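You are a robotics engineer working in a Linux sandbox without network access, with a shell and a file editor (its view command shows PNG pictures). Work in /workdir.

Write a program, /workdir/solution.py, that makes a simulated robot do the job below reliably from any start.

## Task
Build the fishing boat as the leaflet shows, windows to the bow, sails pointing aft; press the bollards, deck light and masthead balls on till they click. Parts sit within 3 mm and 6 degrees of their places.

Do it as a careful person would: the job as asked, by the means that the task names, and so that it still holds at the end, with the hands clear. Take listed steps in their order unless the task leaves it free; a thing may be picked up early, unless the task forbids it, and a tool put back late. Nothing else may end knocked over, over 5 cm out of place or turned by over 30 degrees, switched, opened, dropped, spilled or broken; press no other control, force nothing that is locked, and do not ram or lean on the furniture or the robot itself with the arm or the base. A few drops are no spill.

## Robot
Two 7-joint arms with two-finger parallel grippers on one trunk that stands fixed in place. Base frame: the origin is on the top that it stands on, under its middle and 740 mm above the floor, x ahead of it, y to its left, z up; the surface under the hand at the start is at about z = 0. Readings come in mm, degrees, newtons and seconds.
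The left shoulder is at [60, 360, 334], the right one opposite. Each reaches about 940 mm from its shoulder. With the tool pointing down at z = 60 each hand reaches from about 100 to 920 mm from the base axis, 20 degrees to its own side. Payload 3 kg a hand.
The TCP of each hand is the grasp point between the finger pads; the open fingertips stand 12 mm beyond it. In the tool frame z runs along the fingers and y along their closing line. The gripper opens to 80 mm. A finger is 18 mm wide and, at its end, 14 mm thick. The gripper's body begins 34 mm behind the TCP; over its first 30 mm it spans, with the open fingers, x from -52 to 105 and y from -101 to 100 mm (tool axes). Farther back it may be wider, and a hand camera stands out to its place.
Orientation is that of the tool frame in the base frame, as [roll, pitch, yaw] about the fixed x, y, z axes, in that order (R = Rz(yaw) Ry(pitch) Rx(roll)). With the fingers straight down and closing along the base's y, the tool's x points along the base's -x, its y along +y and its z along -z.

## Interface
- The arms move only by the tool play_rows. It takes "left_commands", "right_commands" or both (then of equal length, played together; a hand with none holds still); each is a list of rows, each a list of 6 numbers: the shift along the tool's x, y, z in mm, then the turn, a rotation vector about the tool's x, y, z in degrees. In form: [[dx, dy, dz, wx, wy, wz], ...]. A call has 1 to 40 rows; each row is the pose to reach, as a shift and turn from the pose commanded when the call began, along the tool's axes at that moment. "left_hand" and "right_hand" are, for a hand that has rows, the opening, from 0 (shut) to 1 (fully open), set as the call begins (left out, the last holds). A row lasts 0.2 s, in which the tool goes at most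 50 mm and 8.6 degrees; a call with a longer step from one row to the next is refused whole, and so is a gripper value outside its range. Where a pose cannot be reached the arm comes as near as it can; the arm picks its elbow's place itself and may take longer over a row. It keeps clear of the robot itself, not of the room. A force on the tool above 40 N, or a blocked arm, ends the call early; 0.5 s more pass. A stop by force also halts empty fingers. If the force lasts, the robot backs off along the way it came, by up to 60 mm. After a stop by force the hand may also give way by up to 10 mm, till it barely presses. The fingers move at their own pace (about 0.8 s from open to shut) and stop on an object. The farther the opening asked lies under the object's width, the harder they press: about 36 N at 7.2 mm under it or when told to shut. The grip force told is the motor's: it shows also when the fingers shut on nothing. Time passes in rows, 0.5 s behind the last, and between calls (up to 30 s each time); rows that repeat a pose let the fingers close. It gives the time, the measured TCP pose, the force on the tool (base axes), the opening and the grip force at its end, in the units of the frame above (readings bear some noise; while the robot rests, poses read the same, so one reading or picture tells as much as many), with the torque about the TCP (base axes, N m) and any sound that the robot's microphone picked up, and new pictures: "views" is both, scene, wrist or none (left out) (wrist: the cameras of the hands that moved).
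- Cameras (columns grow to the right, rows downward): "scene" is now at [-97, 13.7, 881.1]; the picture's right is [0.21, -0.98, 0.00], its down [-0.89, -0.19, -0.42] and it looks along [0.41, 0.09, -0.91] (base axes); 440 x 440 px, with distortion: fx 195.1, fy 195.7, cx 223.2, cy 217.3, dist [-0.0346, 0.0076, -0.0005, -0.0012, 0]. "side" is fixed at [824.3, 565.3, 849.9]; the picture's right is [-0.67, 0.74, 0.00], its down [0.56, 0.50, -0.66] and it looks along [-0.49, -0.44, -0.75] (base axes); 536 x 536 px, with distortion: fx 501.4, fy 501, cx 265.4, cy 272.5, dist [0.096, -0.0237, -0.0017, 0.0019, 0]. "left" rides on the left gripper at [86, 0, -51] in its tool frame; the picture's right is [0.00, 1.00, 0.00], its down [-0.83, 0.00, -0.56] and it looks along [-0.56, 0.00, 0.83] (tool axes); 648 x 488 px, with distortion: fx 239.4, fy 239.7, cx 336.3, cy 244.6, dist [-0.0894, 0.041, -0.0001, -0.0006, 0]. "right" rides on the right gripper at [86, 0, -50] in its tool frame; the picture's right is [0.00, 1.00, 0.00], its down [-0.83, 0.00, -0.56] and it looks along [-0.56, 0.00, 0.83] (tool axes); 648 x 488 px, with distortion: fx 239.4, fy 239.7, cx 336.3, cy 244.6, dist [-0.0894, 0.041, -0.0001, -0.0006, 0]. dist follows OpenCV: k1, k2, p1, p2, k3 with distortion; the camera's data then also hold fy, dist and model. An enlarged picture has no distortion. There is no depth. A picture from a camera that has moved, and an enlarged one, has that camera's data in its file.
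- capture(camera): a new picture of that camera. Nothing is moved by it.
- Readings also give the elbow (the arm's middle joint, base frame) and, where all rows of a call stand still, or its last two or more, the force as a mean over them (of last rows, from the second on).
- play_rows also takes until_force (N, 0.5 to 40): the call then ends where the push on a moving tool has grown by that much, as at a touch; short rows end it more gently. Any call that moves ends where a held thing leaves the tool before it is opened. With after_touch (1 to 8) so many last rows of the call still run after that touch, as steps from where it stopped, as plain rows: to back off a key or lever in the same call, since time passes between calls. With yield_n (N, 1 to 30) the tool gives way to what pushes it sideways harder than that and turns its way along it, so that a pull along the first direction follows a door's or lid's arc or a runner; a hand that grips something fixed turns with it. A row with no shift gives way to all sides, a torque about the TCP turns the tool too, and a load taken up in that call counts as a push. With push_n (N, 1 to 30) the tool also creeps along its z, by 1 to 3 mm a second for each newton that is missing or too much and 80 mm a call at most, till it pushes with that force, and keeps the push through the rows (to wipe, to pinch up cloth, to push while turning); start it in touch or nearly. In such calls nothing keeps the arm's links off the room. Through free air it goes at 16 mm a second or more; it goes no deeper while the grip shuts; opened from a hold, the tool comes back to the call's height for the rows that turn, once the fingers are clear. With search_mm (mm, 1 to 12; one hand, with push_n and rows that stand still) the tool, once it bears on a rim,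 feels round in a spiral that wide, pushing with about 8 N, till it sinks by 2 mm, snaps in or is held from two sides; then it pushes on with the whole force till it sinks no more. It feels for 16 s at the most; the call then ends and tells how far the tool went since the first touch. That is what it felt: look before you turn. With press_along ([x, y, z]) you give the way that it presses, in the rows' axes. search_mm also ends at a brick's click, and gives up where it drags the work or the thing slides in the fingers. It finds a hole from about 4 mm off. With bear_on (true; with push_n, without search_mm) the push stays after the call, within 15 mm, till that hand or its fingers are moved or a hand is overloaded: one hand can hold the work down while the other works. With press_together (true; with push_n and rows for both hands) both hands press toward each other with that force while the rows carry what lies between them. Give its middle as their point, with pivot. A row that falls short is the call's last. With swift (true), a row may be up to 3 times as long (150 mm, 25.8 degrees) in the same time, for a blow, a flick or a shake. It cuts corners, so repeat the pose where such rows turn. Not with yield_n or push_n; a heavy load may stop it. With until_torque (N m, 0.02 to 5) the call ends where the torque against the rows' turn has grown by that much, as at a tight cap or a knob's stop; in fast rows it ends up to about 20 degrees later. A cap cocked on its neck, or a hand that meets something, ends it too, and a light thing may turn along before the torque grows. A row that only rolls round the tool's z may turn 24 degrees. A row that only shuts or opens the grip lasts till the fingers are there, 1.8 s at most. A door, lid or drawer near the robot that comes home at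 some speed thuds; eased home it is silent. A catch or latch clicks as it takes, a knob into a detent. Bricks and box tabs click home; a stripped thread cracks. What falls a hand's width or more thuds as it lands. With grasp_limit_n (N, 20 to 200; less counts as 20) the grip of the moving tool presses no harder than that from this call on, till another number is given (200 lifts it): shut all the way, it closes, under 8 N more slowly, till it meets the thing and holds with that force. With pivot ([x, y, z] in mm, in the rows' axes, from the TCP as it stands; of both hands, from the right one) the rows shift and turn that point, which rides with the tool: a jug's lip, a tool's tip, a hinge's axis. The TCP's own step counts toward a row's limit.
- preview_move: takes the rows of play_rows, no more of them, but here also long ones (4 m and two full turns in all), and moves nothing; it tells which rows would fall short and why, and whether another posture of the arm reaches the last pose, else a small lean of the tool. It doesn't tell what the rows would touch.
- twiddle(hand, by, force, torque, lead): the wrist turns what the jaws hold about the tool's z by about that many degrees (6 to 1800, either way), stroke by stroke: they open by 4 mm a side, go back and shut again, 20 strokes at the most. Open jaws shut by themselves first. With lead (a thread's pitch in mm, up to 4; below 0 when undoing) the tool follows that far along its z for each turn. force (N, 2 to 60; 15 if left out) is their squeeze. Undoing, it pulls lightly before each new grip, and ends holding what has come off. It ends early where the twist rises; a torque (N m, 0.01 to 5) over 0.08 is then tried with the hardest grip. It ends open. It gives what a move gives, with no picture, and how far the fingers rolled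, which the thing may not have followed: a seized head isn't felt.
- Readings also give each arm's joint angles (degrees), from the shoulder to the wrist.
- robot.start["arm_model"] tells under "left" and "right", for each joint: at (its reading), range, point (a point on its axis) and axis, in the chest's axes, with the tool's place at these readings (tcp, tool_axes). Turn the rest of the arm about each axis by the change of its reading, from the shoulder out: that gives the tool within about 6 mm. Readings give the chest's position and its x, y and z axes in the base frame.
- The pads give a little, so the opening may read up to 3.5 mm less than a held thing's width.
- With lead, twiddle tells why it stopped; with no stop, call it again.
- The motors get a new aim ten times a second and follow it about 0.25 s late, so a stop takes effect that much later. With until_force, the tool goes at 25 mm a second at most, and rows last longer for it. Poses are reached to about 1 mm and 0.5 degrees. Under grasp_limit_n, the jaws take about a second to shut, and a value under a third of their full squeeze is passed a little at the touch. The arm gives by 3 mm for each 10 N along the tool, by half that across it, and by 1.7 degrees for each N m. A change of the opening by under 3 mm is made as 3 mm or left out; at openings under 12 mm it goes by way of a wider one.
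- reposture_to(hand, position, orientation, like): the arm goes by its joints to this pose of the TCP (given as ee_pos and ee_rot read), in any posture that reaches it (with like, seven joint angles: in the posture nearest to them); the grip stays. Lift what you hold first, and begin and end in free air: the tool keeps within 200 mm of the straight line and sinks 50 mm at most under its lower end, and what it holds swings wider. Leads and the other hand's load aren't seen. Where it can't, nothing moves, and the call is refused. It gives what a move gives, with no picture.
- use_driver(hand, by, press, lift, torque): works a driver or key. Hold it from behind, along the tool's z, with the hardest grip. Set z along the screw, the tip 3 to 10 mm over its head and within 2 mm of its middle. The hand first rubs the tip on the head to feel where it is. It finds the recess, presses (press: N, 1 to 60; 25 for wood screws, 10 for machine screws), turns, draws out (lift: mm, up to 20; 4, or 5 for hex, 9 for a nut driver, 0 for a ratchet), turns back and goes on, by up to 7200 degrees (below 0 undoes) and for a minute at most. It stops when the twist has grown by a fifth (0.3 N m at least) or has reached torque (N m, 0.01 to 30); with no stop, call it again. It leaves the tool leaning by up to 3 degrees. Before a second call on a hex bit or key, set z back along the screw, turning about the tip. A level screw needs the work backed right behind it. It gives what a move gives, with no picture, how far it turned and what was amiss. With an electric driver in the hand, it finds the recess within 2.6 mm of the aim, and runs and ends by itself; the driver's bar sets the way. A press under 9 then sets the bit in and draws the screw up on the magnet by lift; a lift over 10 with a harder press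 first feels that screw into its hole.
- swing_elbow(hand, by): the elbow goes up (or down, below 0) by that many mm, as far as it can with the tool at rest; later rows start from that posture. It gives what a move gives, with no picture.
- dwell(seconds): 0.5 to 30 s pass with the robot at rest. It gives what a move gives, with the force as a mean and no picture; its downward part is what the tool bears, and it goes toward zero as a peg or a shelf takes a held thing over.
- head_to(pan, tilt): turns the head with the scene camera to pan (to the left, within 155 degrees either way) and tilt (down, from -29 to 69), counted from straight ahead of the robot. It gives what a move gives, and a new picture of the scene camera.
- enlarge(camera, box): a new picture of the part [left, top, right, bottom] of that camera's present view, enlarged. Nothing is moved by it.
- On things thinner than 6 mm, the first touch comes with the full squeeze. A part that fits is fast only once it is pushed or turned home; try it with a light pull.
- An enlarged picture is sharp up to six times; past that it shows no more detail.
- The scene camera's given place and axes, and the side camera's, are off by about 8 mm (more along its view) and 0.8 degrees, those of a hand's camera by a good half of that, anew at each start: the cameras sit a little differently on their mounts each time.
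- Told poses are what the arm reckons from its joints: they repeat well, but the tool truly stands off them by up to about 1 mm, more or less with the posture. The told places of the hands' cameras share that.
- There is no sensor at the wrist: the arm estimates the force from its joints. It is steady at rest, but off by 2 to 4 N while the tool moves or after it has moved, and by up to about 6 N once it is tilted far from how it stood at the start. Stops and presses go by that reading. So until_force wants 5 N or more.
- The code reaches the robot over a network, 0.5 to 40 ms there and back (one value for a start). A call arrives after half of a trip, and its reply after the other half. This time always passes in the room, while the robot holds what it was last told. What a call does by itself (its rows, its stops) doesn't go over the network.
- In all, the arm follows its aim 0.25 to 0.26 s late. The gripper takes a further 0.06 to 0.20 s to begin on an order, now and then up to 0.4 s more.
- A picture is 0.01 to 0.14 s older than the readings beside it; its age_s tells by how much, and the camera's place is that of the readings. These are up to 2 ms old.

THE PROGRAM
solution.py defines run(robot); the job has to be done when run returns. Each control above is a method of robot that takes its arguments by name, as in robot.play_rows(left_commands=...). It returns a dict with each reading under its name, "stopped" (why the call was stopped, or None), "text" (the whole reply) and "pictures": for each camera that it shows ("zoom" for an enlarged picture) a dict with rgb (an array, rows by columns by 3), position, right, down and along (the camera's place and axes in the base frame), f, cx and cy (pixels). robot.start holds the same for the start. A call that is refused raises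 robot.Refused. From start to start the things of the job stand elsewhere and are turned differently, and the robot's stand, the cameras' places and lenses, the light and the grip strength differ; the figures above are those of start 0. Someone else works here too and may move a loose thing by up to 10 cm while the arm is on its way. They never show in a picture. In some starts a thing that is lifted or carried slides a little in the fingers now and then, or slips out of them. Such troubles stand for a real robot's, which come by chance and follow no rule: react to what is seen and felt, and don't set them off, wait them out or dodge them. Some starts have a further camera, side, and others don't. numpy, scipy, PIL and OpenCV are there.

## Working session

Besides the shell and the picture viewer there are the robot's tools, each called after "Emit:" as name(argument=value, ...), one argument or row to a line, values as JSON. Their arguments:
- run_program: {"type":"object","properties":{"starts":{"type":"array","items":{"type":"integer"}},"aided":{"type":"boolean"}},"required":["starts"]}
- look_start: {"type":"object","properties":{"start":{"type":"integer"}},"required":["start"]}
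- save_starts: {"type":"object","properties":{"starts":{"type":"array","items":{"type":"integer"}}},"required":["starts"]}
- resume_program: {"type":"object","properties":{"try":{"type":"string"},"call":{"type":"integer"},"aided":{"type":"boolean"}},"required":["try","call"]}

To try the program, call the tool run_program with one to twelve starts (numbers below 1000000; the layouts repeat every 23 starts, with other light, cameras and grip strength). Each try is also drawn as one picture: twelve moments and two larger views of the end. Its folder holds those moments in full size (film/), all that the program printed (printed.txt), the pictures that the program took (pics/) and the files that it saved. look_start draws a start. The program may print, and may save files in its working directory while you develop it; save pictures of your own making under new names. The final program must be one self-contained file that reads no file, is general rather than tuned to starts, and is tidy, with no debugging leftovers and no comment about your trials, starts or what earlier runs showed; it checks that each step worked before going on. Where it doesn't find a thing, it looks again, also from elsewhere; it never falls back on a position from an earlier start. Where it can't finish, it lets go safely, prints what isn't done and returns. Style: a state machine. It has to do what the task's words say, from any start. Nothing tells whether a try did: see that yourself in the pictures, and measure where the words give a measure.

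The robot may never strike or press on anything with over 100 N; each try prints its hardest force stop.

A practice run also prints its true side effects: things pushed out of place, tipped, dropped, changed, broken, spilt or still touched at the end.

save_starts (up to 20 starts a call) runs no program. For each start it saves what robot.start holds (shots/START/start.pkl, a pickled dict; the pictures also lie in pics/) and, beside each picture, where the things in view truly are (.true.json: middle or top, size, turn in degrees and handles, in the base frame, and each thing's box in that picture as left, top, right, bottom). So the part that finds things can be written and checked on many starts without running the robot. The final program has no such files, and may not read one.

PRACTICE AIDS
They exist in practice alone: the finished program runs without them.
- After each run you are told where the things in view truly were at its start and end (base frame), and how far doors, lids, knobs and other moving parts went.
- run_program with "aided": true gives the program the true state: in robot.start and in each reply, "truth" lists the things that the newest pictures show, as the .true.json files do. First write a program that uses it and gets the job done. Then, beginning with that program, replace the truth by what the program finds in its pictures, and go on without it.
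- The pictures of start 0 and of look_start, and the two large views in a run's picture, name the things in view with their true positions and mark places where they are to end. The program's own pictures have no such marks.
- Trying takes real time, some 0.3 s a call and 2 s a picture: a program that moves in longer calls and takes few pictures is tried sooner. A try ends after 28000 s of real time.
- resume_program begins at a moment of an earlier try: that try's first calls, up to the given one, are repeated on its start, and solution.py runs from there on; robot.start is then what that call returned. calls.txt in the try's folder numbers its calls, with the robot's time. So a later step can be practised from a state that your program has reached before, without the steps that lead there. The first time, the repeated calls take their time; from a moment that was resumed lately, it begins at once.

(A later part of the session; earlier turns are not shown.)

```bash
cd /workdir; cat > /tmp/e.py <<'E'
import sys; sys.path.insert(0,'dev'); from ed import *
S='src/i_scout.py'
sub(S,'''        poses = [seat, search(views[-1], shape, [seat @ frame(yaw=yaw) for yaw in yaws], np.outer(heights, UP), odds)]
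        poses += [part.pose] * (len(views) > 1)
''','''        likely = [seat, part.pose][:len(views)]
        poses = [search(views[-1], shape, [seat @ frame(yaw=yaw) for yaw in yaws], np.outer(heights, UP), odds)]
''')
sub(S,'''        for pose in poses:
            pose, _ = refine(views, shape, pose, (0.4''','''        for pose in likely + poses:
            pose, _ = refine(views, shape, pose, (0.4''')
sub(S,'''        best = max(sightings, key=lambda sighting: sighting.score + 0.15 * (sighting is sightings[0]))
''','''        best = sightings[np.argmax([sighting.score + 0.15 * (k < len(likely)) for k, sighting in enumerate(sightings)])]
''')
E
python3 /tmp/e.py; python3 dev/t_fit2.py 23_7 23_10 fish; (python3 dev/p2.py 23_6 23_7 > /tmp/p1.txt 2>&1 &) ; python3 dev/p2.py 23_8 23_4 2>&1 | cut -c1-170; sleep 5; cut -c1-170 /tmp/p1.txt
```

```text
23_7 221 oran c0.97 s0.65 h-0.2 l0/0 | 268 teal c0.91 s0.55 h5.2 l19/18 | 271+ teal c0.92 s0.39 h-0.0 l0/18
23_10 168 oran c0.93 s0.41 h-0.0 l0/0 | 191 teal c0.87 s0.65 h-0.4 l0/0
23_8 winch drum     left cost 3.2 (pick 2.7 place 0.5) w22/34 grip [-0. -0. 17.] tilt 0 slant 0/0 45.2s 1 2 2 0.4s
23_8 starboard boll ASIDE port bollard right cost 8.3 (pick 7.8 place 0.6) w15/30 grip [-0.6  0.  15.4][0, 1, 0, 3, 0, 0] tilt 6 slant 7/6 2.9s 1 3 2 0.7s
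23_8 teal fish load ASIDE teal fish load right cost 7.7 (pick 6.6 place 1.1) w32/45 grip [-0.   2.8 25.2][0, 0, 0, -2, 0, 2] tilt 5 slant 6/5 4.0s 1 2 2 0.4s
23_8 wheelhouse     ASIDE wheelhouse left cost 11.9 (pick 10.4 place 0.7) w40/54 grip [ 0.  -7.6 26.9][0, 1, 0, 0, 0, 0] tilt 27 slant 27/27 12.4s 1 2 2 0.7s
23_8 mast collar    ASIDE mast collar left cost 23.3 (pick 19.5 place 3.8) w19/45 grip [ 6.7  0.  15.1][0, 6, 0, 4, 0, -3] tilt 49 slant 49/49 5.0s 1 4 6 2.3s
23_8 total 88s
23_4 teal fish load right cost 20.8 (pick 14.0 place 6.8) w44/56 grip [-9.  -0.  22.9] tilt 15 slant 15/15 8.4s 1 2 1 0.2s
23_4 wheelhouse     left cost 22.5 (pick 16.6 place 2.8) w46/58 grip [-0. -0. 32.] tilt 0 slant 0/0 7.3s 1 4 4 5.3s
23_4 deck light     NONE 0.7s 
23_4 total 60s
23_6 winch drum     right cost 6.0 (pick 4.6 place 1.0) w22/34 grip [ 0. -0. 17.] tilt 0 slant 0/0 39.3s 1 1 1 0.1s
23_6 deck light     ASIDE deck light left cost 19.7 (pick 6.6 place 12.0) w16/28 grip [-7.7 -0.   5.8][0, 0, 0, 1, 0, 0] tilt 118 slant 28/28 9.6s 1 1 1 0.1s
23_6 aft masthead b ASIDE fore masthead ball right cost 14.5 (pick 13.9 place 0.6) w15/40 grip [-0.   0.  15.4][0, 7, 0, 0, 0, 0] tilt 34 slant 34/34 3.7s 1 3 4 1.0s
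23_6 total 70s
23_7 winch drum     left cost 4.8 (pick 4.1 place 0.7) w22/34 grip [ 0. -0. 17.] tilt 0 slant 0/0 27.3s 1 1 2 0.3s
23_7 deck light     ASIDE deck light left cost 17.4 (pick 5.7 place 11.7) w20/33 grip [-6.3 -2.6 10. ][0, 0, 0, 1, 0, 0] tilt 90 slant 1/0 4.4s 1 1 1 0.0s
23_7 green side lam ASIDE green side lamp right cost 20.0 (pick 15.0 place 4.0) w13/39 grip [-4.  -0.  15.9][0, -7, 0, 0, 0, 3] tilt 26 slant 26/26 3.2s 1 2 3 0.7s
23_7 orange sail    NONE 0.0s 
23_7 total 50s
```

```bash
cd /workdir && wc -l src/*.py && ls dev && ls runs | tail -12 && cat dev/opt.py && cat dev/p2.py
```

```text
    91 src/a_geometry.py
   151 src/b_shapes.py
   245 src/c_vision.py
   169 src/d_kit.py
   172 src/e_arm.py
   245 src/f_world.py
   356 src/g_plan.py
   214 src/h_hand.py
    21 src/head.py
   527 src/i_scout.py
   511 src/j_builder.py
  2702 total
_all.py
c1.py
c2.py
c3.py
cal0.py
cal0_right.npy
cases.pkl
cases2.pkl
cl.py
col.pkl
crates.pkl
data.py
data_20_0.pkl
data_20_2.pkl
data_20_9.pkl
dry.py
dry2.py
ed.py
ev.py
fz.py
g_fing.py
g_hull.py
g_out.py
g_parts.py
g_parts2.py
geo.py
grips.py
lib.py
mg.py
mkev.py
near.py
off.py
opt.py
p1.py
p2.py
p3.py
p4.py
p5.py
p6.py
p7.py
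pic.py
pole.py
pr.py
pr2.py
pr3.py
pr4.py
probe.pkl
probe.py
prof.py
prof2.py
r1.py
r2.py
r3.py
r4.py
r5.py
ref.py
replay.py
seg.sh
slides.py
stops.py
t.py
t1.py
t2.py
t3.py
t4.py
t5.py
t6.py
t7.py
t8.py
t_cal.py
t_crate.py
t_fit2.py
t_furn.py
t_meet.py
t_mg.py
t_mg2.py
t_plan2d.py
t_probe.py
t_self.py
t_self2.py
t_table.py
t_tip.py
t_touch.py
t_tri.py
tail.py
tf.py
tg.py
x1.py
x2.py
x3.py
x4.py
x5.py
x6.py
x_lib.py
023_start14
023_start21
023_start3
023_start4
023_start6
023_start7
023_start8
023_start9
024_start3
024_start4
024_start9
025_start9
OPT['stop']=None
ATTEMPTS=24
import sys; A=sys.argv[1:]; sys.argv=['x']; exec(open('/workdir/dev/replay.py').read().split("if __name__")[0])
import io
LOG=io.StringIO()
class R: n=0
REC=R
def load(n):
    d=json.loads(open(rundir(n)+'/snaps.jsonl').readline())
    b=Builder(Fake(n)); restore(b.world,d); W=b.world
    if int(n.split('_')[0])<13: W.table[:,1]=W.table[:,1]
    for h in b.hands.values(): W.postures[h.arm]=np.array(d['hands'][h.name]['q']); W.openings[h.arm]=80
    b.scout.bare[:]=True
    return b
def routes(b,T):
    W=b.world; part=T.part
    h=b.hands[T.pick.arm]; o=W.other(h.arm)
    r0=find_route(W,o,T.idle,b.hands[o].spheres()); W.postures[o]=T.idle
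    W.openings[h.arm]=T.hold['opening']
    r1=find_route(W,h.arm,T.pick.posture,h.spheres())
    W.postures[h.arm]=T.pick.posture; h.load=part; h.grip=T.hold['grip']; part.parent=None; h.stand(shifted(T.pick.pose,APPROACH*UP)); W.openings[h.arm]=T.hold['width']
    r2=find_route(W,h.arm,T.place.posture,h.spheres(),[part]); h.load=None
    W.postures[h.arm]=T.place.posture
    return ' '.join('NOROUTE' if x is None else str(len(x)) for x in (r0,r1,r2))
def offline(n,only=None):
    b=load(n); W=b.world; tries=0; t00=time.time()
    if only: b.cramped={}
    while b.todo:
        t0=time.time(); T=None
        if not only or only in b.step.name:
            T=b.next_transfer()
            dt=time.time()-t0; t0=time.time()
            msg=routes(b,T)+' %.1fs'%(time.time()-t0) if T else ''
            if VERB or not T or T.targets.aside or 'NOR' in msg or T.cost>19 or dt>25: _print(n,b.step.name[:14].ljust(14),tr(T) if VERB else tr(T).split(' q ')[0],'%.1fs'%dt,msg,flush=True)
        if T and T.targets.aside and tries<6: T.part.put(T.targets.poses[T.place.index]); b.cramped.pop(T.part,None); tries+=1; continue
        tries=0; W.parts[b.step].put(W.hull.pose@frame(b.step.seat),W.hull); b.todo.pop(0)
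    _print(n,'total %.0fs'%(time.time()-t00),flush=True)
VERB=0
if __name__=='__main__':
    only=None
    for a in A:
        if a=='v': VERB=1
        elif a[0].isalpha(): only=a
        else: offline(a,only)
```

```bash
cd /workdir && cat src/f_world.py src/g_plan.py
```

```text
# ---------------------------------------------------------------- what stands in the arms' way

TRAVEL_ROOM = 20.0                                      # kept free round a travelling arm
LEVERS = np.array([11, 11, 8, 9, 4, 4, 1.8])            # about how many mm a degree of each joint moves the hand


@dataclass(eq=False)
class Thing:
    """Something in the scene. `local` is its pose on its parent, or None while its place is unknown."""

    kind: Kind
    local: np.ndarray = None
    parent: "Thing" = None
    evidence: float = 0.0       # how many edge points bore out its pose

    @property
    def shape(self):
        return self.kind.shape

    @property
    def pose(self):
        if self.parent is None or self.local is None:
            return self.local
        return None if self.parent.pose is None else self.parent.pose @ self.local

    def put(self, pose, parent=None):
        self.local, self.parent = pose if parent is None else inverse(parent.pose) @ pose, parent


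def fixture(solids, pose=np.eye(4)):
    return Thing(Kind(Shape(plain=solids, grain=5)), pose)


def separation(a, a_radii, b, b_radii):
    """The least gaps (n) between two sets of spheres whose centres are (n, i, 3) and (n or 1, j, 3)."""
    squares = np.sum(a ** 2, -1)[:, :, None] + np.sum(b ** 2, -1)[:, None] - 2 * a @ b.transpose(0, 2, 1)
    return (np.sqrt(np.maximum(squares, 0)) - a_radii[:, None] - b_radii).min((1, 2))


class World:
    """The robot, the room and the things on the table, as far as they are known."""

    def __init__(self, start):
        self.arms = [Arm(name, start) for name in ("right", "left")]
        self.postures, self.openings = {}, {}
        self.trails = {arm: [] for arm in self.arms}     # postures that each arm has lately passed through
        self.refused = {arm: [] for arm in self.arms}    # postures that have proved to be of no use
        head = np.asarray(start["pictures"]["scene"]["position"], float)
        post = np.linspace(circle(22, 100, count=12), circle(40, head[2], head[0], head[1], count=12), 4)
        base = [lathe([(74, 0), (70, 70), (58, 140)]), block(165, 194, 0, 20, -72), block(150, 150, 0, 85, -55)]
        self.fixtures = [*(fixture(base, frame(arm.shoulder * [1, 1, 0])) for arm in self.arms),
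                         fixture([lathe([(53, 0), (53, 36), (36, 86)]), block(168, 58, 85, 103, -11), post[:3]])]
        # What the robot takes for its own body, as upright columns: x, y, radius, top.
        self.columns = [(0, 0, 8, 600), *((arm.shoulder[0] - back, arm.shoulder[1], radius, top) for arm in self.arms
                                          for back, radius, top in ((0, 72.5, 135), (45, 72.5, 125), (0, 55, 240)))]
        self.head = fixture([post[2:], block(160, 160, head[2] - 80, head[2] + 80, head[0], head[1])])
        self.hull, self.rack, self.leaflet = Thing(HULL), Thing(RACK), Thing(LEAFLET)
        self.parts = {step: Thing(step.kind, frame(step.racked), self.rack) if step.racked else Thing(step.kind)
                      for step in STEPS}
        self.clutter = []
        self.table = np.array([[-100.0, -600.0], [750.0, 600.0]])    # its near right and far left corners
        self.unknown = 230.0                                         # things not yet seen may stand this high

    def things(self, skip=()):
        every = [self.head, *self.fixtures, *self.clutter, self.hull, self.rack, self.leaflet, *self.parts.values()]
        return [thing for thing in every if thing not in skip and thing.pose is not None]

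    def riders(self, thing):
        """The thing and all that it carries."""
        return [thing, *(rider for part in self.parts.values() if part.parent is thing for rider in self.riders(part))]

    def seat(self, step):
        """Where a step's part is to sit: on the hull, or on the part that carries it."""
        if step.on is None:
            return self.hull.pose @ frame(step.seat)
        return self.parts[step.on].pose @ frame(np.subtract(step.seat, step.on.seat))

    def other(self, arm):
        return self.arms[1 - self.arms.index(arm)]

    def on_table(self, points, inset=0.0):
        return np.all((points[..., :2] > self.table[0] + inset) & (points[..., :2] < self.table[1] - inset), -1)

    def screens(self, skip=()):
        """The things as (shape, pose)."""
        return [(thing.shape, thing.pose) for thing in self.things([self.head, *skip])]

    @contextlib.contextmanager
    def supposing(self, places):
        """For a while, has the parts stand elsewhere: places is {part: (pose, parent)}."""
        before = {part: (part.local, part.parent) for part in places}
        for part, place in places.items():
            part.put(*place)
        try:
            yield
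        finally:
            for part in places:
                part.local, part.parent = before[part]

    def beads(self, arm, with_hand=True):
        """An arm as it stands, as a screen."""
        spheres = arm.spheres[(arm.spheres["jaw"] == 0) & (with_hand | (arm.spheres["link"] < TOOL - 1))]
        return Beads(arm.centres(self.postures[arm], spheres)[0], spheres["radius"]), np.eye(4)

    def clearance(self, points, reach, skip=()):
        """The distance from each point to the nearest thing, up to the reach."""
        found = np.array(np.broadcast_to(reach, len(points)), float)
        around = (points - found[:, None]).T.copy(), (points + found[:, None]).T.copy()
        lowest, highest = around[0].min(1, initial=np.inf), around[1].max(1, initial=-np.inf)
        for thing in self.things(skip):
            pose = thing.pose
            middle, half = carry(pose, thing.shape.middle), np.abs(pose[:3, :3]) @ (thing.shape.high - thing.shape.middle)
            if np.all((lowest < middle + half) & (highest > middle - half)):
                near = np.all((around[0] < (middle + half)[:, None]) & (around[1] > (middle - half)[:, None]), 0)
                found[near] = np.minimum(found[near], thing.shape.distance(carry(inverse(pose), points[near])))
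        return found

    def room(self, centres, spheres, skip=(), enough=TRAVEL_ROOM):
        """The least gap that each set of spheres has to spare, up to `enough`; below 0 it is too near to something."""
        need = spheres["radius"] + spheres["room"]
        x, y, z = np.moveaxis(centres, -1, 0)
        reach = np.tile(need + enough, len(centres))
        free = self.clearance(centres.reshape(-1, 3), reach, skip).reshape(z.shape)
        room = np.min([free, z - self.unknown, self.table[1, 0] - x, self.table[1, 1] - y], 0) - need
        for column_x, column_y, radius, top in self.columns:
            aside = np.maximum(np.sqrt((x - column_x) ** 2 + (y - column_y) ** 2) - radius, 0)
            apart = np.sqrt(aside ** 2 + np.maximum(z - top, 0) ** 2)
            room = np.minimum(room, apart - spheres["radius"] - spheres["berth"])
        return room.min(1, initial=enough)

    def arm_room(self, arm, q, spheres, skip=(), idle=None):
        """The room that the spheres have in each posture, the other arm as it stands or in the posture `idle`."""
        link, radii, shy = spheres["link"], spheres["radius"], spheres["radius"] + spheres["berth"]
        centres = arm.centres(q, spheres)
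        other = self.other(arm)
        beside = other.centres(self.postures[other] if idle is None else idle, other.bulk)
        big = (radii > 6) | (spheres["room"] == 0)
        room = np.minimum(self.room(centres[:, link > 1], spheres[link > 1], skip),
                          separation(centres[:, big], shy[big], beside, other.bulk["radius"] + 6))
        upper, fore, hand = link < 3, link == 4, big & (link == TOOL)
        wrist = big & (link > 3) & ((link > 4) | (spheres["at"][:, 2] > -100))
        folds = np.min([(self.table[1, 1] - centres[:, link < 2, 1] - (radii + spheres["room"])[link < 2]).min(1),
                        separation(centres[:, wrist], shy[wrist], centres[:, upper], radii[upper] + 4),
                        separation(centres[:, hand], radii[hand], centres[:, fore], radii[fore] - 4)], 0)
        return np.where(folds < 0, np.minimum(folds, room), room)

    def forget_refusals(self):
        self.refused = {arm: [] for arm in self.arms}

    def untried(self, arm, q, apart):
        """Which postures lie that many degrees from all that have proved to be of no use."""
        return np.all(np.abs(q[:, None] - np.reshape(self.refused[arm], (-1, 7))).max(2) > apart, 1)


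class Router:
    """Finds an arm's way to a posture, straight in the joints from stop to stop.

    It grows a tree of postures from either end till the two meet, and makes do with less room as it goes on.
    """

    STRIDE = 22.0       # mm between the postures that are checked

    def __init__(self, world, arm, goal, spheres, skip=()):
        self.world, self.arm, self.spheres, self.skip = world, arm, spheres, skip
        self.ends = np.array([world.postures[arm], goal])
        self.tools = np.array([arm.tool(q) for q in self.ends])
        self.end_room = world.arm_room(arm, self.ends, spheres, skip)
        self.trees = [[[q]] for q in self.ends]     # for each end, the ways that lead away from it
        self.patience = 1.0                         # falls to 0, where the arm barely gets through
        self.random = np.random.default_rng(0)

    def passable(self, q):
        """Which postures have the room that the arm should have gained since it left either end."""
        away = np.linalg.norm(self.arm.links(q)[1][:, TOOL, None] - self.tools[:, :3, 3], axis=2)
        slope, most = 0.01 + 0.14 * self.patience, 3 + (TRAVEL_ROOM - 4.5) * self.patience
        needed = np.minimum((self.end_room - 1.5 + slope * away).min(1), most)
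        return ((self.world.arm_room(self.arm, q, self.spheres, self.skip) >= needed) & (self.arm.slack(q) > 0)
                & (self.world.untried(self.arm, q, 8) | (away[:, 0] < 20)))

    def clear(self, a, b):
        line = np.linspace(a, b, 3 + int(np.abs(a - b) @ LEVERS / self.STRIDE))
        return self.passable(line[2::5]).all() and self.passable(line).all()

    def lifted(self, end):
        """Postures with the hand straight above where it is at that end."""
        found = [self.ends[end]]
        for height in np.arange(30, 250, 30):
            found.append(self.arm.follow(found[-1], shifted(self.tools[end], height * UP)[None])[0])
        return [q for q in found[2::2] if self.arm.slack(q) > 2]

    def grow(self, end, aims, strides=12):
        """Extends a tree from its nearest postures towards the aims, each as far as the way is free."""
        tree = self.trees[end]
        tips = np.array([way[-1] for way in tree])
        nearest = (np.abs(aims[:, None] - tips) @ LEVERS).argmin(1)
        lengths = np.maximum(np.abs(aims - tips[nearest]) @ LEVERS / self.STRIDE, 1)
        ways, reached = np.arange(len(aims)), tips[nearest]
        for stride in range(1, strides + 1):
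            ways = ways[lengths[ways] > stride - 1]
            if len(ways):
                q = aims[ways] + (tips[nearest] - aims)[ways] * np.maximum(1 - stride / lengths[ways, None], 0)
                free = self.passable(q)
                ways = ways[free]
                reached[ways] = q[free]
        tree += [[*tree[k], q] for k, q in zip(nearest, reached) if np.any(q != tips[k])]

    def aims(self, end, count):
        """Random postures: near a tree, near the other tree, and with the hand high in front."""
        own, other = (np.array([tree[k][-1] for k in self.random.integers(len(tree), size=count)])
                      for tree in (self.trees[end], self.trees[1 - end]))
        aims = np.where(self.random.random(own.shape) < self.random.random((count, 1)), other, own)
        aims[::3, :4] = 0, -10, 0, 90
        aims += self.random.normal(0, 30, aims.shape) * (self.random.random(aims.shape) < 0.5)
        return np.clip(aims, self.arm.low + 4, self.arm.high - 4)

    def shortened(self, stops):
        route, at = [], 0
        while at < len(stops) - 1:
            at = next((k for k in range(len(stops) - 1, at + 1, -1) if self.clear(stops[at], stops[k])), at + 1)
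            route.append(stops[at])
        return route

    def find(self):
        """The stops after the present posture, or None."""
        failed = set()
        for attempt in range(45):
            self.patience = min(max(1.3 - attempt / 12, 0), 1)
            for end in (0, 1) if attempt else ():
                trail = self.world.trails[self.arm] * (1 - end)
                first = np.reshape(self.lifted(end) + trail, (-1, 7))
                self.grow(end, *((first, 40) if attempt == 1 else (self.aims(end, 30),)))
            a, b = (np.array([way[-1] for way in tree]) for tree in self.trees)
            apart = np.abs(a[:, None] - b) @ LEVERS
            for i, j in failed:
                apart[i, j] = np.inf
            for _ in range(min(apart.size - len(failed), 10)):
                i, j = np.unravel_index(apart.argmin(), apart.shape)
                if self.clear(a[i], b[j]):
                    return self.shortened(self.trees[0][i] + self.trees[1][j][::-1])
                failed.add((i, j))
                apart[i, j] = np.inf
                apart[i] *= 1.3
                apart[:, j] *= 1.3
        return None

# ---------------------------------------------------------------- choosing hand, grip and postures

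APPROACH = 75.0         # a hand comes straight down on a part from this high, and goes up again
HOVER = 25.0            # a held part waits this high over its peg
HAND_ROOM = 8.0         # what a hand likes to have round it among things
LEEWAY = 2.5            # how much of its margin it gives up where there is no other way
PICK_PLAY, RELEASE_PLAY = 12.0, 7.0     # how much wider than the part the fingers open
PAD_MIDDLE = frame([0, 0, 4])
TILTS = (0, 15, -15, 28, -28, 40, -40, 50, -50, 62, -62, 75, 90)
# A way to take a part: the tool's pose in the base frame, in the part's axes, and there once the fingers have shut.
PICK = np.dtype([("cost", float), ("tool", float, (4, 4)), ("stance", float, (4, 4)), ("grip", float, (4, 4)),
                 ("width", float), ("opening", float), ("sound", bool)])


@dataclass
class Reach:
    """A tool pose that an arm can take, with the posture from which it comes straight down to it."""

    arm: Arm
    cost: float
    index: int
    pose: np.ndarray
    posture: np.ndarray


@dataclass
class Targets:
    """Poses in which a part may be let go, with their costs and the heights of the ways down to them."""

    poses: np.ndarray
    costs: np.ndarray
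    heights: np.ndarray
    aside: bool = False     # they are on the table, not on the boat

    def raised(self, by):
        return Targets(raised(self.poses, by), self.costs, self.heights, self.aside)


@dataclass
class Transfer:
    """How to take a part from where it is to a target."""

    part: Thing
    targets: Targets
    cost: float
    hold: np.void           # a PICK
    pick: Reach
< truncated lines 294-355 >
...xes, width, length, heights = side
    tilt, height, offset, roll, skew, shift = options.T
    none = np.zeros(len(options))
    aims = nudges(np.c_[carry(like @ axes, np.c_[offset, none, height]), none, none, none + yaw])
    leaning = frame(rotation=FINGERS_DOWN) @ nudges(np.outer(tilt, np.eye(6)[4])) @ inverse(PAD_MIDDLE)
    askew = nudges(np.outer(skew, np.eye(6)[5])) @ nudges(np.c_[none, shift, none, roll, none, none])
    opening = width + PICK_PLAY + 2 * np.abs(shift) + np.hypot(roll, skew) * (0.15 + width / 200)
    found = np.zeros(len(options), PICK)
    found["width"], found["opening"] = width, np.minimum(opening, 80)
    bottoms = hand_centres(aims @ askew @ leaning, found["opening"])[..., 2] - HAND["radius"] - HAND["room"]
    aims = raised(aims, np.maximum(carry(like, kind.shape.corners)[:, 2].min() + 0.6 - bottoms.min(1), 0))
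    found["tool"] = aims @ askew @ leaning
    found["stance"], found["grip"] = inverse(like) @ found["tool"], inverse(like) @ aims @ leaning
    higher_pad = raised(aims, (width / 2 + np.abs(shift)) * np.abs(np.radians(roll))) @ leaning
    overlap = pad_overlaps(inverse(like @ axes) @ higher_pad, length, heights)
    flaw = np.maximum(4.5 - overlap, 0) + np.maximum(opening - 84, 0)
    found["sound"] = flaw == 0
    found["cost"] = (np.abs(tilt) / 7 + np.abs(height - np.clip(kind.holds[0], *heights)) / 7 + 0.3 * (axes[1, 1] < 0.5)
                     + np.abs(offset) / (3 + length / 6) + np.maximum(9 - overlap, 0) / 1.5 + 10 * flaw
                     + np.hypot(roll, skew) / 6 + np.abs(shift) / 6)
    return found


def crowding(room, enough=HAND_ROOM):
    """What a lack of room costs."""
    return 0.4 * (enough - room) + 4 * np.maximum(-room, 0)


class Planner:
    """Finds reaches and transfers that keep clear of the world."""

    def __init__(self, world):
        self.world = world

    def rests(self, arm):
        """Postures with the hand drawn up out of the way, the best first."""
        q = np.array([(turn, lean, 0, 105, 0, 75 - lean, -45) for turn in (0, -40, 25, -80, 50)
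                      for lean in (-45, -25, -5)], float)
        bulk = arm.bulk[arm.bulk["link"] > 1]
        return q[self.world.room(arm.centres(q, bulk), bulk) > TRAVEL_ROOM - 1]

    def idles(self, arm):
        """A few such postures for the other arm."""
        return self.rests(self.world.other(arm))[::3]

    def parking(self, arm, idle):
        """What it costs to bring the other arm into the posture `idle`."""
        return np.abs(idle - self.world.postures[self.world.other(arm)]).max() / 100

    def hand_room(self, poses, heights, openings, skip=(), enough=HAND_ROOM):
        """The least room that a hand has as it comes down to each tool pose; it may end right over something."""
        heights, openings = (np.broadcast_to(value, len(poses)) for value in (heights, openings))
        room = np.full(len(poses), enough)
        for share in np.linspace(0, 1, 1 + math.ceil(heights.max(initial=0) / 15)):
            alive = np.flatnonzero(room > -LEEWAY)
            centres = hand_centres(raised(poses[alive], share * heights[alive]), openings[alive])
            found = self.world.room(centres, HAND, skip, enough)
            room[alive] = np.where((found < 0) | (share > 0) | (heights[alive] == 0), np.minimum(room[alive], found), enough)
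        return room

    def hand_costs(self, poses, heights, openings, skip=(), enough=HAND_ROOM):
        """For each tool pose, what the hand's lack of room costs; infinite if it can't come down to it."""
        room = self.hand_room(poses, heights, openings, skip, enough)
        return np.where(room >= 0, crowding(room, enough), np.inf)

    def reach(self, arm, poses, costs, heights, skip=(), idle=None, near=None, limit=np.inf):
        """The cheapest of the tool poses to which the arm can come straight down from those heights."""
        heights = np.broadcast_to(heights, len(poses))
        usable = np.flatnonzero(costs < limit)
        index, q = arm.postures(poses[usable])
        index = usable[index]
        near = self.world.postures[arm] if near is None else near
        cost = costs[index] + awkwardness(arm, q) + np.abs(q - near).max(1) / 120
        order = np.flatnonzero((cost < limit) & (arm.slack(q) > 5))
        order = order[np.argsort(cost[order])]
        order = np.r_[order[:24], order[24::1 + len(order) // 600]]
        for some in np.split(order, range(24, len(order), 150)) if len(order) else ():
            at, room = q[some], self.world.arm_room(arm, q[some], arm.bulk, skip, idle)
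            for share in np.linspace(0, 1, 1 + math.ceil(heights.max() / 30))[1:]:
                some, at, room = some[room > -LEEWAY], at[room > -LEEWAY], room[room > -LEEWAY]
                if len(some):
                    ahead = arm.follow(at, raised(poses[index[some]], share * heights[index[some]]))
                    smooth = (np.abs(ahead - at).max(1) < 16) & (arm.slack(ahead) > 4)
                    at = np.where(smooth[:, None], ahead, at)
                    room = np.minimum(room, np.where(smooth, self.world.arm_room(arm, at, arm.bulk, skip, idle), -99))
            total = np.where((room > -LEEWAY) & self.world.untried(arm, at, 20),
                             cost[some] + 0.4 * crowding(room, TRAVEL_ROOM), np.inf)
            if np.isfinite(total).any():
                best = total.argmin()
                return Reach(arm, total[best], index[some[best]], poses[index[some[best]]], at[best])
        return None

    def viewpoint(self, arm, point, distance, slants=(10, 25, 40), skip=(), side=None, idle=None):
        """A reach from which the hand's camera has the point in free view; `side` is the way to look from."""
        sight = CAMERA_MOUNT[:3, 3] + distance * CAMERA_MOUNT[:3, :3] @ unit([0, -0.1, 1])
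        options = grid(np.array(slants, float), np.arange(0.0, 360, 20))
        poses = np.array([tool_pose(point, yaw, 28 - angle) @ frame(-sight) for angle, yaw in options])
        eyes = (poses @ CAMERA_MOUNT)[:, :3, 3]
        costs = np.abs(options[:, 0] - slants[0]) / 15 + 2.5 * self.hand_costs(poses, 0, 80, enough=TRAVEL_ROOM)
        if side is not None:
            costs += 4 * (1 - unit((eyes - point)[:, :2]) @ unit(side))
        screens = self.world.screens(skip)
        costs += [10 * screened(eye, np.array([point], float), screens, 6)[0] for eye in eyes]
        return self.reach(arm, poses, costs, 0, idle=idle)

    def prod(self, arm, part, idle):
        """A reach that puts the shut fingertips on top of a part."""
        top = carry(part.pose, part.shape.high * UP) + 3 * UP
        options = grid([0.0, 10.0, -10.0], np.arange(0.0, 360, 15))
        poses = np.array([tool_pose(top, yaw, tilt) @ frame([0, 0, -FINGERTIP]) for tilt, yaw in options])
        costs = np.abs(options[:, 0]) / 4 + self.hand_costs(poses, APPROACH, 0, [part])
        return self.reach(arm, poses, costs, APPROACH, [part], idle)

    def seats(self, step):
        """The targets on the boat for a step."""
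        turns_ = likenesses(step.kind)
        early = np.repeat(np.array(step.early, float), len(turns_))
        poses = np.tile(self.world.hull.pose @ frame(step.seat) @ turns_, (len(step.early), 1, 1))
        return Targets(raised(poses, early), early / 12, np.maximum(step.slide + HOVER - early, 50))

    def free_spots(self, part, bare):
        """The targets on the table, out of the bare points, that leave the most room to take the part again."""
        world = self.world
        bare = bare[world.on_table(bare, 90) & (bare[:, 0] > 120)]
        away = np.linalg.norm(bare[:, :2] - part.pose[:2, 3], axis=1)
        low = world.clearance(bare + 10 * UP, part.shape.radius + 50, [part]) - part.shape.radius
        worth = low + 0.5 * world.clearance(bare + 100 * UP, 150, [part]) - away / 30
        for arm in world.arms:
            worth -= np.maximum(np.abs(np.linalg.norm((bare - arm.shoulder)[:, :2], axis=1) - 500) - 200, 0) / 8
        worth[(low < 12) | (away < 30)] = -np.inf
        rests = [rest @ turn for rest, _ in part.kind.rests if lean_of(rest) < 135
                 for turn in (np.eye(4), frame(yaw=180))[:1 + (lean_of(rest) > 45 and part.kind.period < 360)]]
        poses, costs, most = [], [], worth.max(initial=-np.inf)
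        while np.isfinite(worth).any() and len(costs) < 5 * 12 * len(rests):
            spot = bare[worth.argmax()]
            for rest, yaw in itertools.product(rests, range(0, 360, 30)):
                poses.append(frame(spot, yaw) @ rest)
                costs.append((most - worth.max()) / 5 + lean_of(rest) / 8)
            worth[np.linalg.norm(bare - spot, axis=1) < 110] = -np.inf
        return Targets(np.reshape(poses, (-1, 4, 4)), np.array(costs), np.full(len(costs), APPROACH), aside=True)

    def placing(self, arm, part, hold, targets, idle=None, near=None, limit=np.inf):
        """The best reach that puts the held part on one of the targets."""
        poses = targets.poses @ hold["grip"]
        costs = np.where((slant(poses) > 95) | (np.abs(poses[:, 2, 1]) > 0.3), np.inf, targets.costs)
        some = costs < limit
        costs[some] += self.hand_costs(poses[some], targets.heights[some], hold["width"] + RELEASE_PLAY, [part])
        some = costs < limit
        costs[some] += np.where(self.hand_room(poses[some], 0, hold["width"], [part]) < -0.5, np.inf, 0)
        return self.reach(arm, poses, costs, targets.heights, [part], idle, near, limit)

    def lift(self, part):
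        """How far a part has to be lifted to come free."""
        fitted = [step for step, own in self.world.parts.items() if own is part and part.parent is self.world.hull]
        return max([APPROACH, *(step.slide + HOVER for step in fitted)])

    def square_picks(self, part):
        """The picks that hold a part squarely, in groups of one grip."""
        found = np.concatenate([
            picks(part.kind, like, side, yaw, grid(TILTS, part.kind.holds, span(0.3 * side[2] - 4, 8), [0], [0], [0]))
            for like, side, yaw in level_sides(part)] or [np.zeros(0, PICK)])
        found = found[found["sound"]]
        found["cost"] += self.hand_costs(found["tool"], self.lift(part), found["opening"])
        found = found[np.isfinite(found["cost"])]
        grips = np.unique(found["grip"].round(1) + 0.0, axis=0, return_inverse=True)[1].ravel()
        return [found[grips == k] for k in np.unique(grips)]

    def rough_picks(self, part):
        """Picks that are good enough to set a part aside, in groups; they are bred from random ones."""
        random, found = np.random.default_rng(0), [np.zeros(0, PICK)]
        sides = level_sides(part)
        for like, side, yaw in sides:
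            length, (low, high) = side[2:]
            bounds = np.array([(-36, low - 5, -length / 2 - 9, -16, -35, -28), (66, high + 8, length / 2 + 9, 16, 35, 28)])
            parents = max(12, 200 // len(sides))
            options = random.uniform(*bounds, (30 * parents, 6))
            options[:, 3:] *= random.random((len(options), 3)) < 0.5
            for scatter in 0.08 * 0.8 ** np.arange(7):
                tried = picks(part.kind, like, side, yaw, options)
                room = self.hand_room(tried["tool"], APPROACH, tried["opening"])
                tried["cost"] += crowding(room)
                found.append(tried[tried["sound"] & (room > -LEEWAY)])
                options = np.repeat(options[np.argsort(tried["cost"])[:parents]], 10, 0)
                change = random.normal(0, scatter, options.shape) * (random.random(options.shape) < 0.5)
                options = np.clip(options + change * np.ptp(bounds, axis=0), *bounds)
        found = np.concatenate(found)
        found = found[np.argsort(found["cost"])]
        found = found[np.sort(np.unique(np.round(7 * found["tool"][:, :3, :3]) + 0.0, axis=0, return_index=True)[1])]
        return [found[k:k + 30] for k in range(0, len(found), 30)]

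    def transfer(self, part, targets, groups=None):
        """The cheapest way to bring the part to one of the targets, or None."""
        best = None
        groups = sorted(self.square_picks(part) if groups is None else groups, key=lambda group: group["cost"].min())
        rests = {arm: self.idles(arm) for arm in self.world.arms}
        for choice, group, arm in itertools.product(range(4), groups, self.world.arms):
            if choice >= len(rests[arm]) or (choice and best and best.cost < 16):
                continue
            idle = rests[arm][choice]
            base = 2 * choice + self.parking(arm, idle)
            spare = (best.cost if best else np.inf) - base
            if spare < group["cost"].min() + 2:
                continue
            pick = self.reach(arm, group["tool"], group["cost"], self.lift(part), [part], idle, limit=spare - 1)
            if pick:
                hold = group[pick.index].copy()
                place = self.placing(arm, part, hold, targets, idle, pick.posture, spare - pick.cost)
                if place and pick.cost + place.cost < spare:
                    best = Transfer(part, targets, base + pick.cost + place.cost, hold, pick, place, idle)
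        return best

    def ahead(self, todo, step):
        """The world as it will be when that step's turn has come."""
        hull = self.world.hull
        return self.world.supposing({self.world.parts[earlier]: (hull.pose @ frame(earlier.seat), hull)
                                     for earlier in todo[:todo.index(step)]})

    def staging(self, todo, step, bare):
        """A transfer that sets a step's part down where it can be taken to its seat when its turn comes."""
        part = self.world.parts[step]
        groups, targets = self.rough_picks(part), self.free_spots(part, bare)
        for _ in range(8):
            transfer = self.transfer(part, targets, groups)
            if transfer is None:
                return None
            rest = targets.poses[transfer.place.index]
            with self.ahead(todo, step), self.world.supposing({part: (rest, None)}):
                if self.transfer(part, self.seats(step)):
                    return transfer
            near = np.linalg.norm(targets.poses[:, :3, 3] - rest[:3, 3], axis=1) < 60
            alike = np.abs(targets.poses[:, :3, :3] - rest[:3, :3])[..., 2 * (not part.kind.period)].max(1) < 0.7
            targets.costs[near] += np.where(alike[near], np.inf, 2)
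        return None

    def boxed_in(self, todo, step, bare):
        """Whether a step's part will be out of the hands' reach, or much harder to take, when its turn comes."""
        part = self.world.parts[step]

        def cost_aside():
            transfer = self.transfer(part, self.free_spots(part, bare), self.rough_picks(part))
            return transfer.cost if transfer else np.inf

        with self.ahead(todo, step):
            if self.transfer(part, self.seats(step)):
                return False
            later = cost_aside()
        return later == np.inf or cost_aside() < later - 3
```

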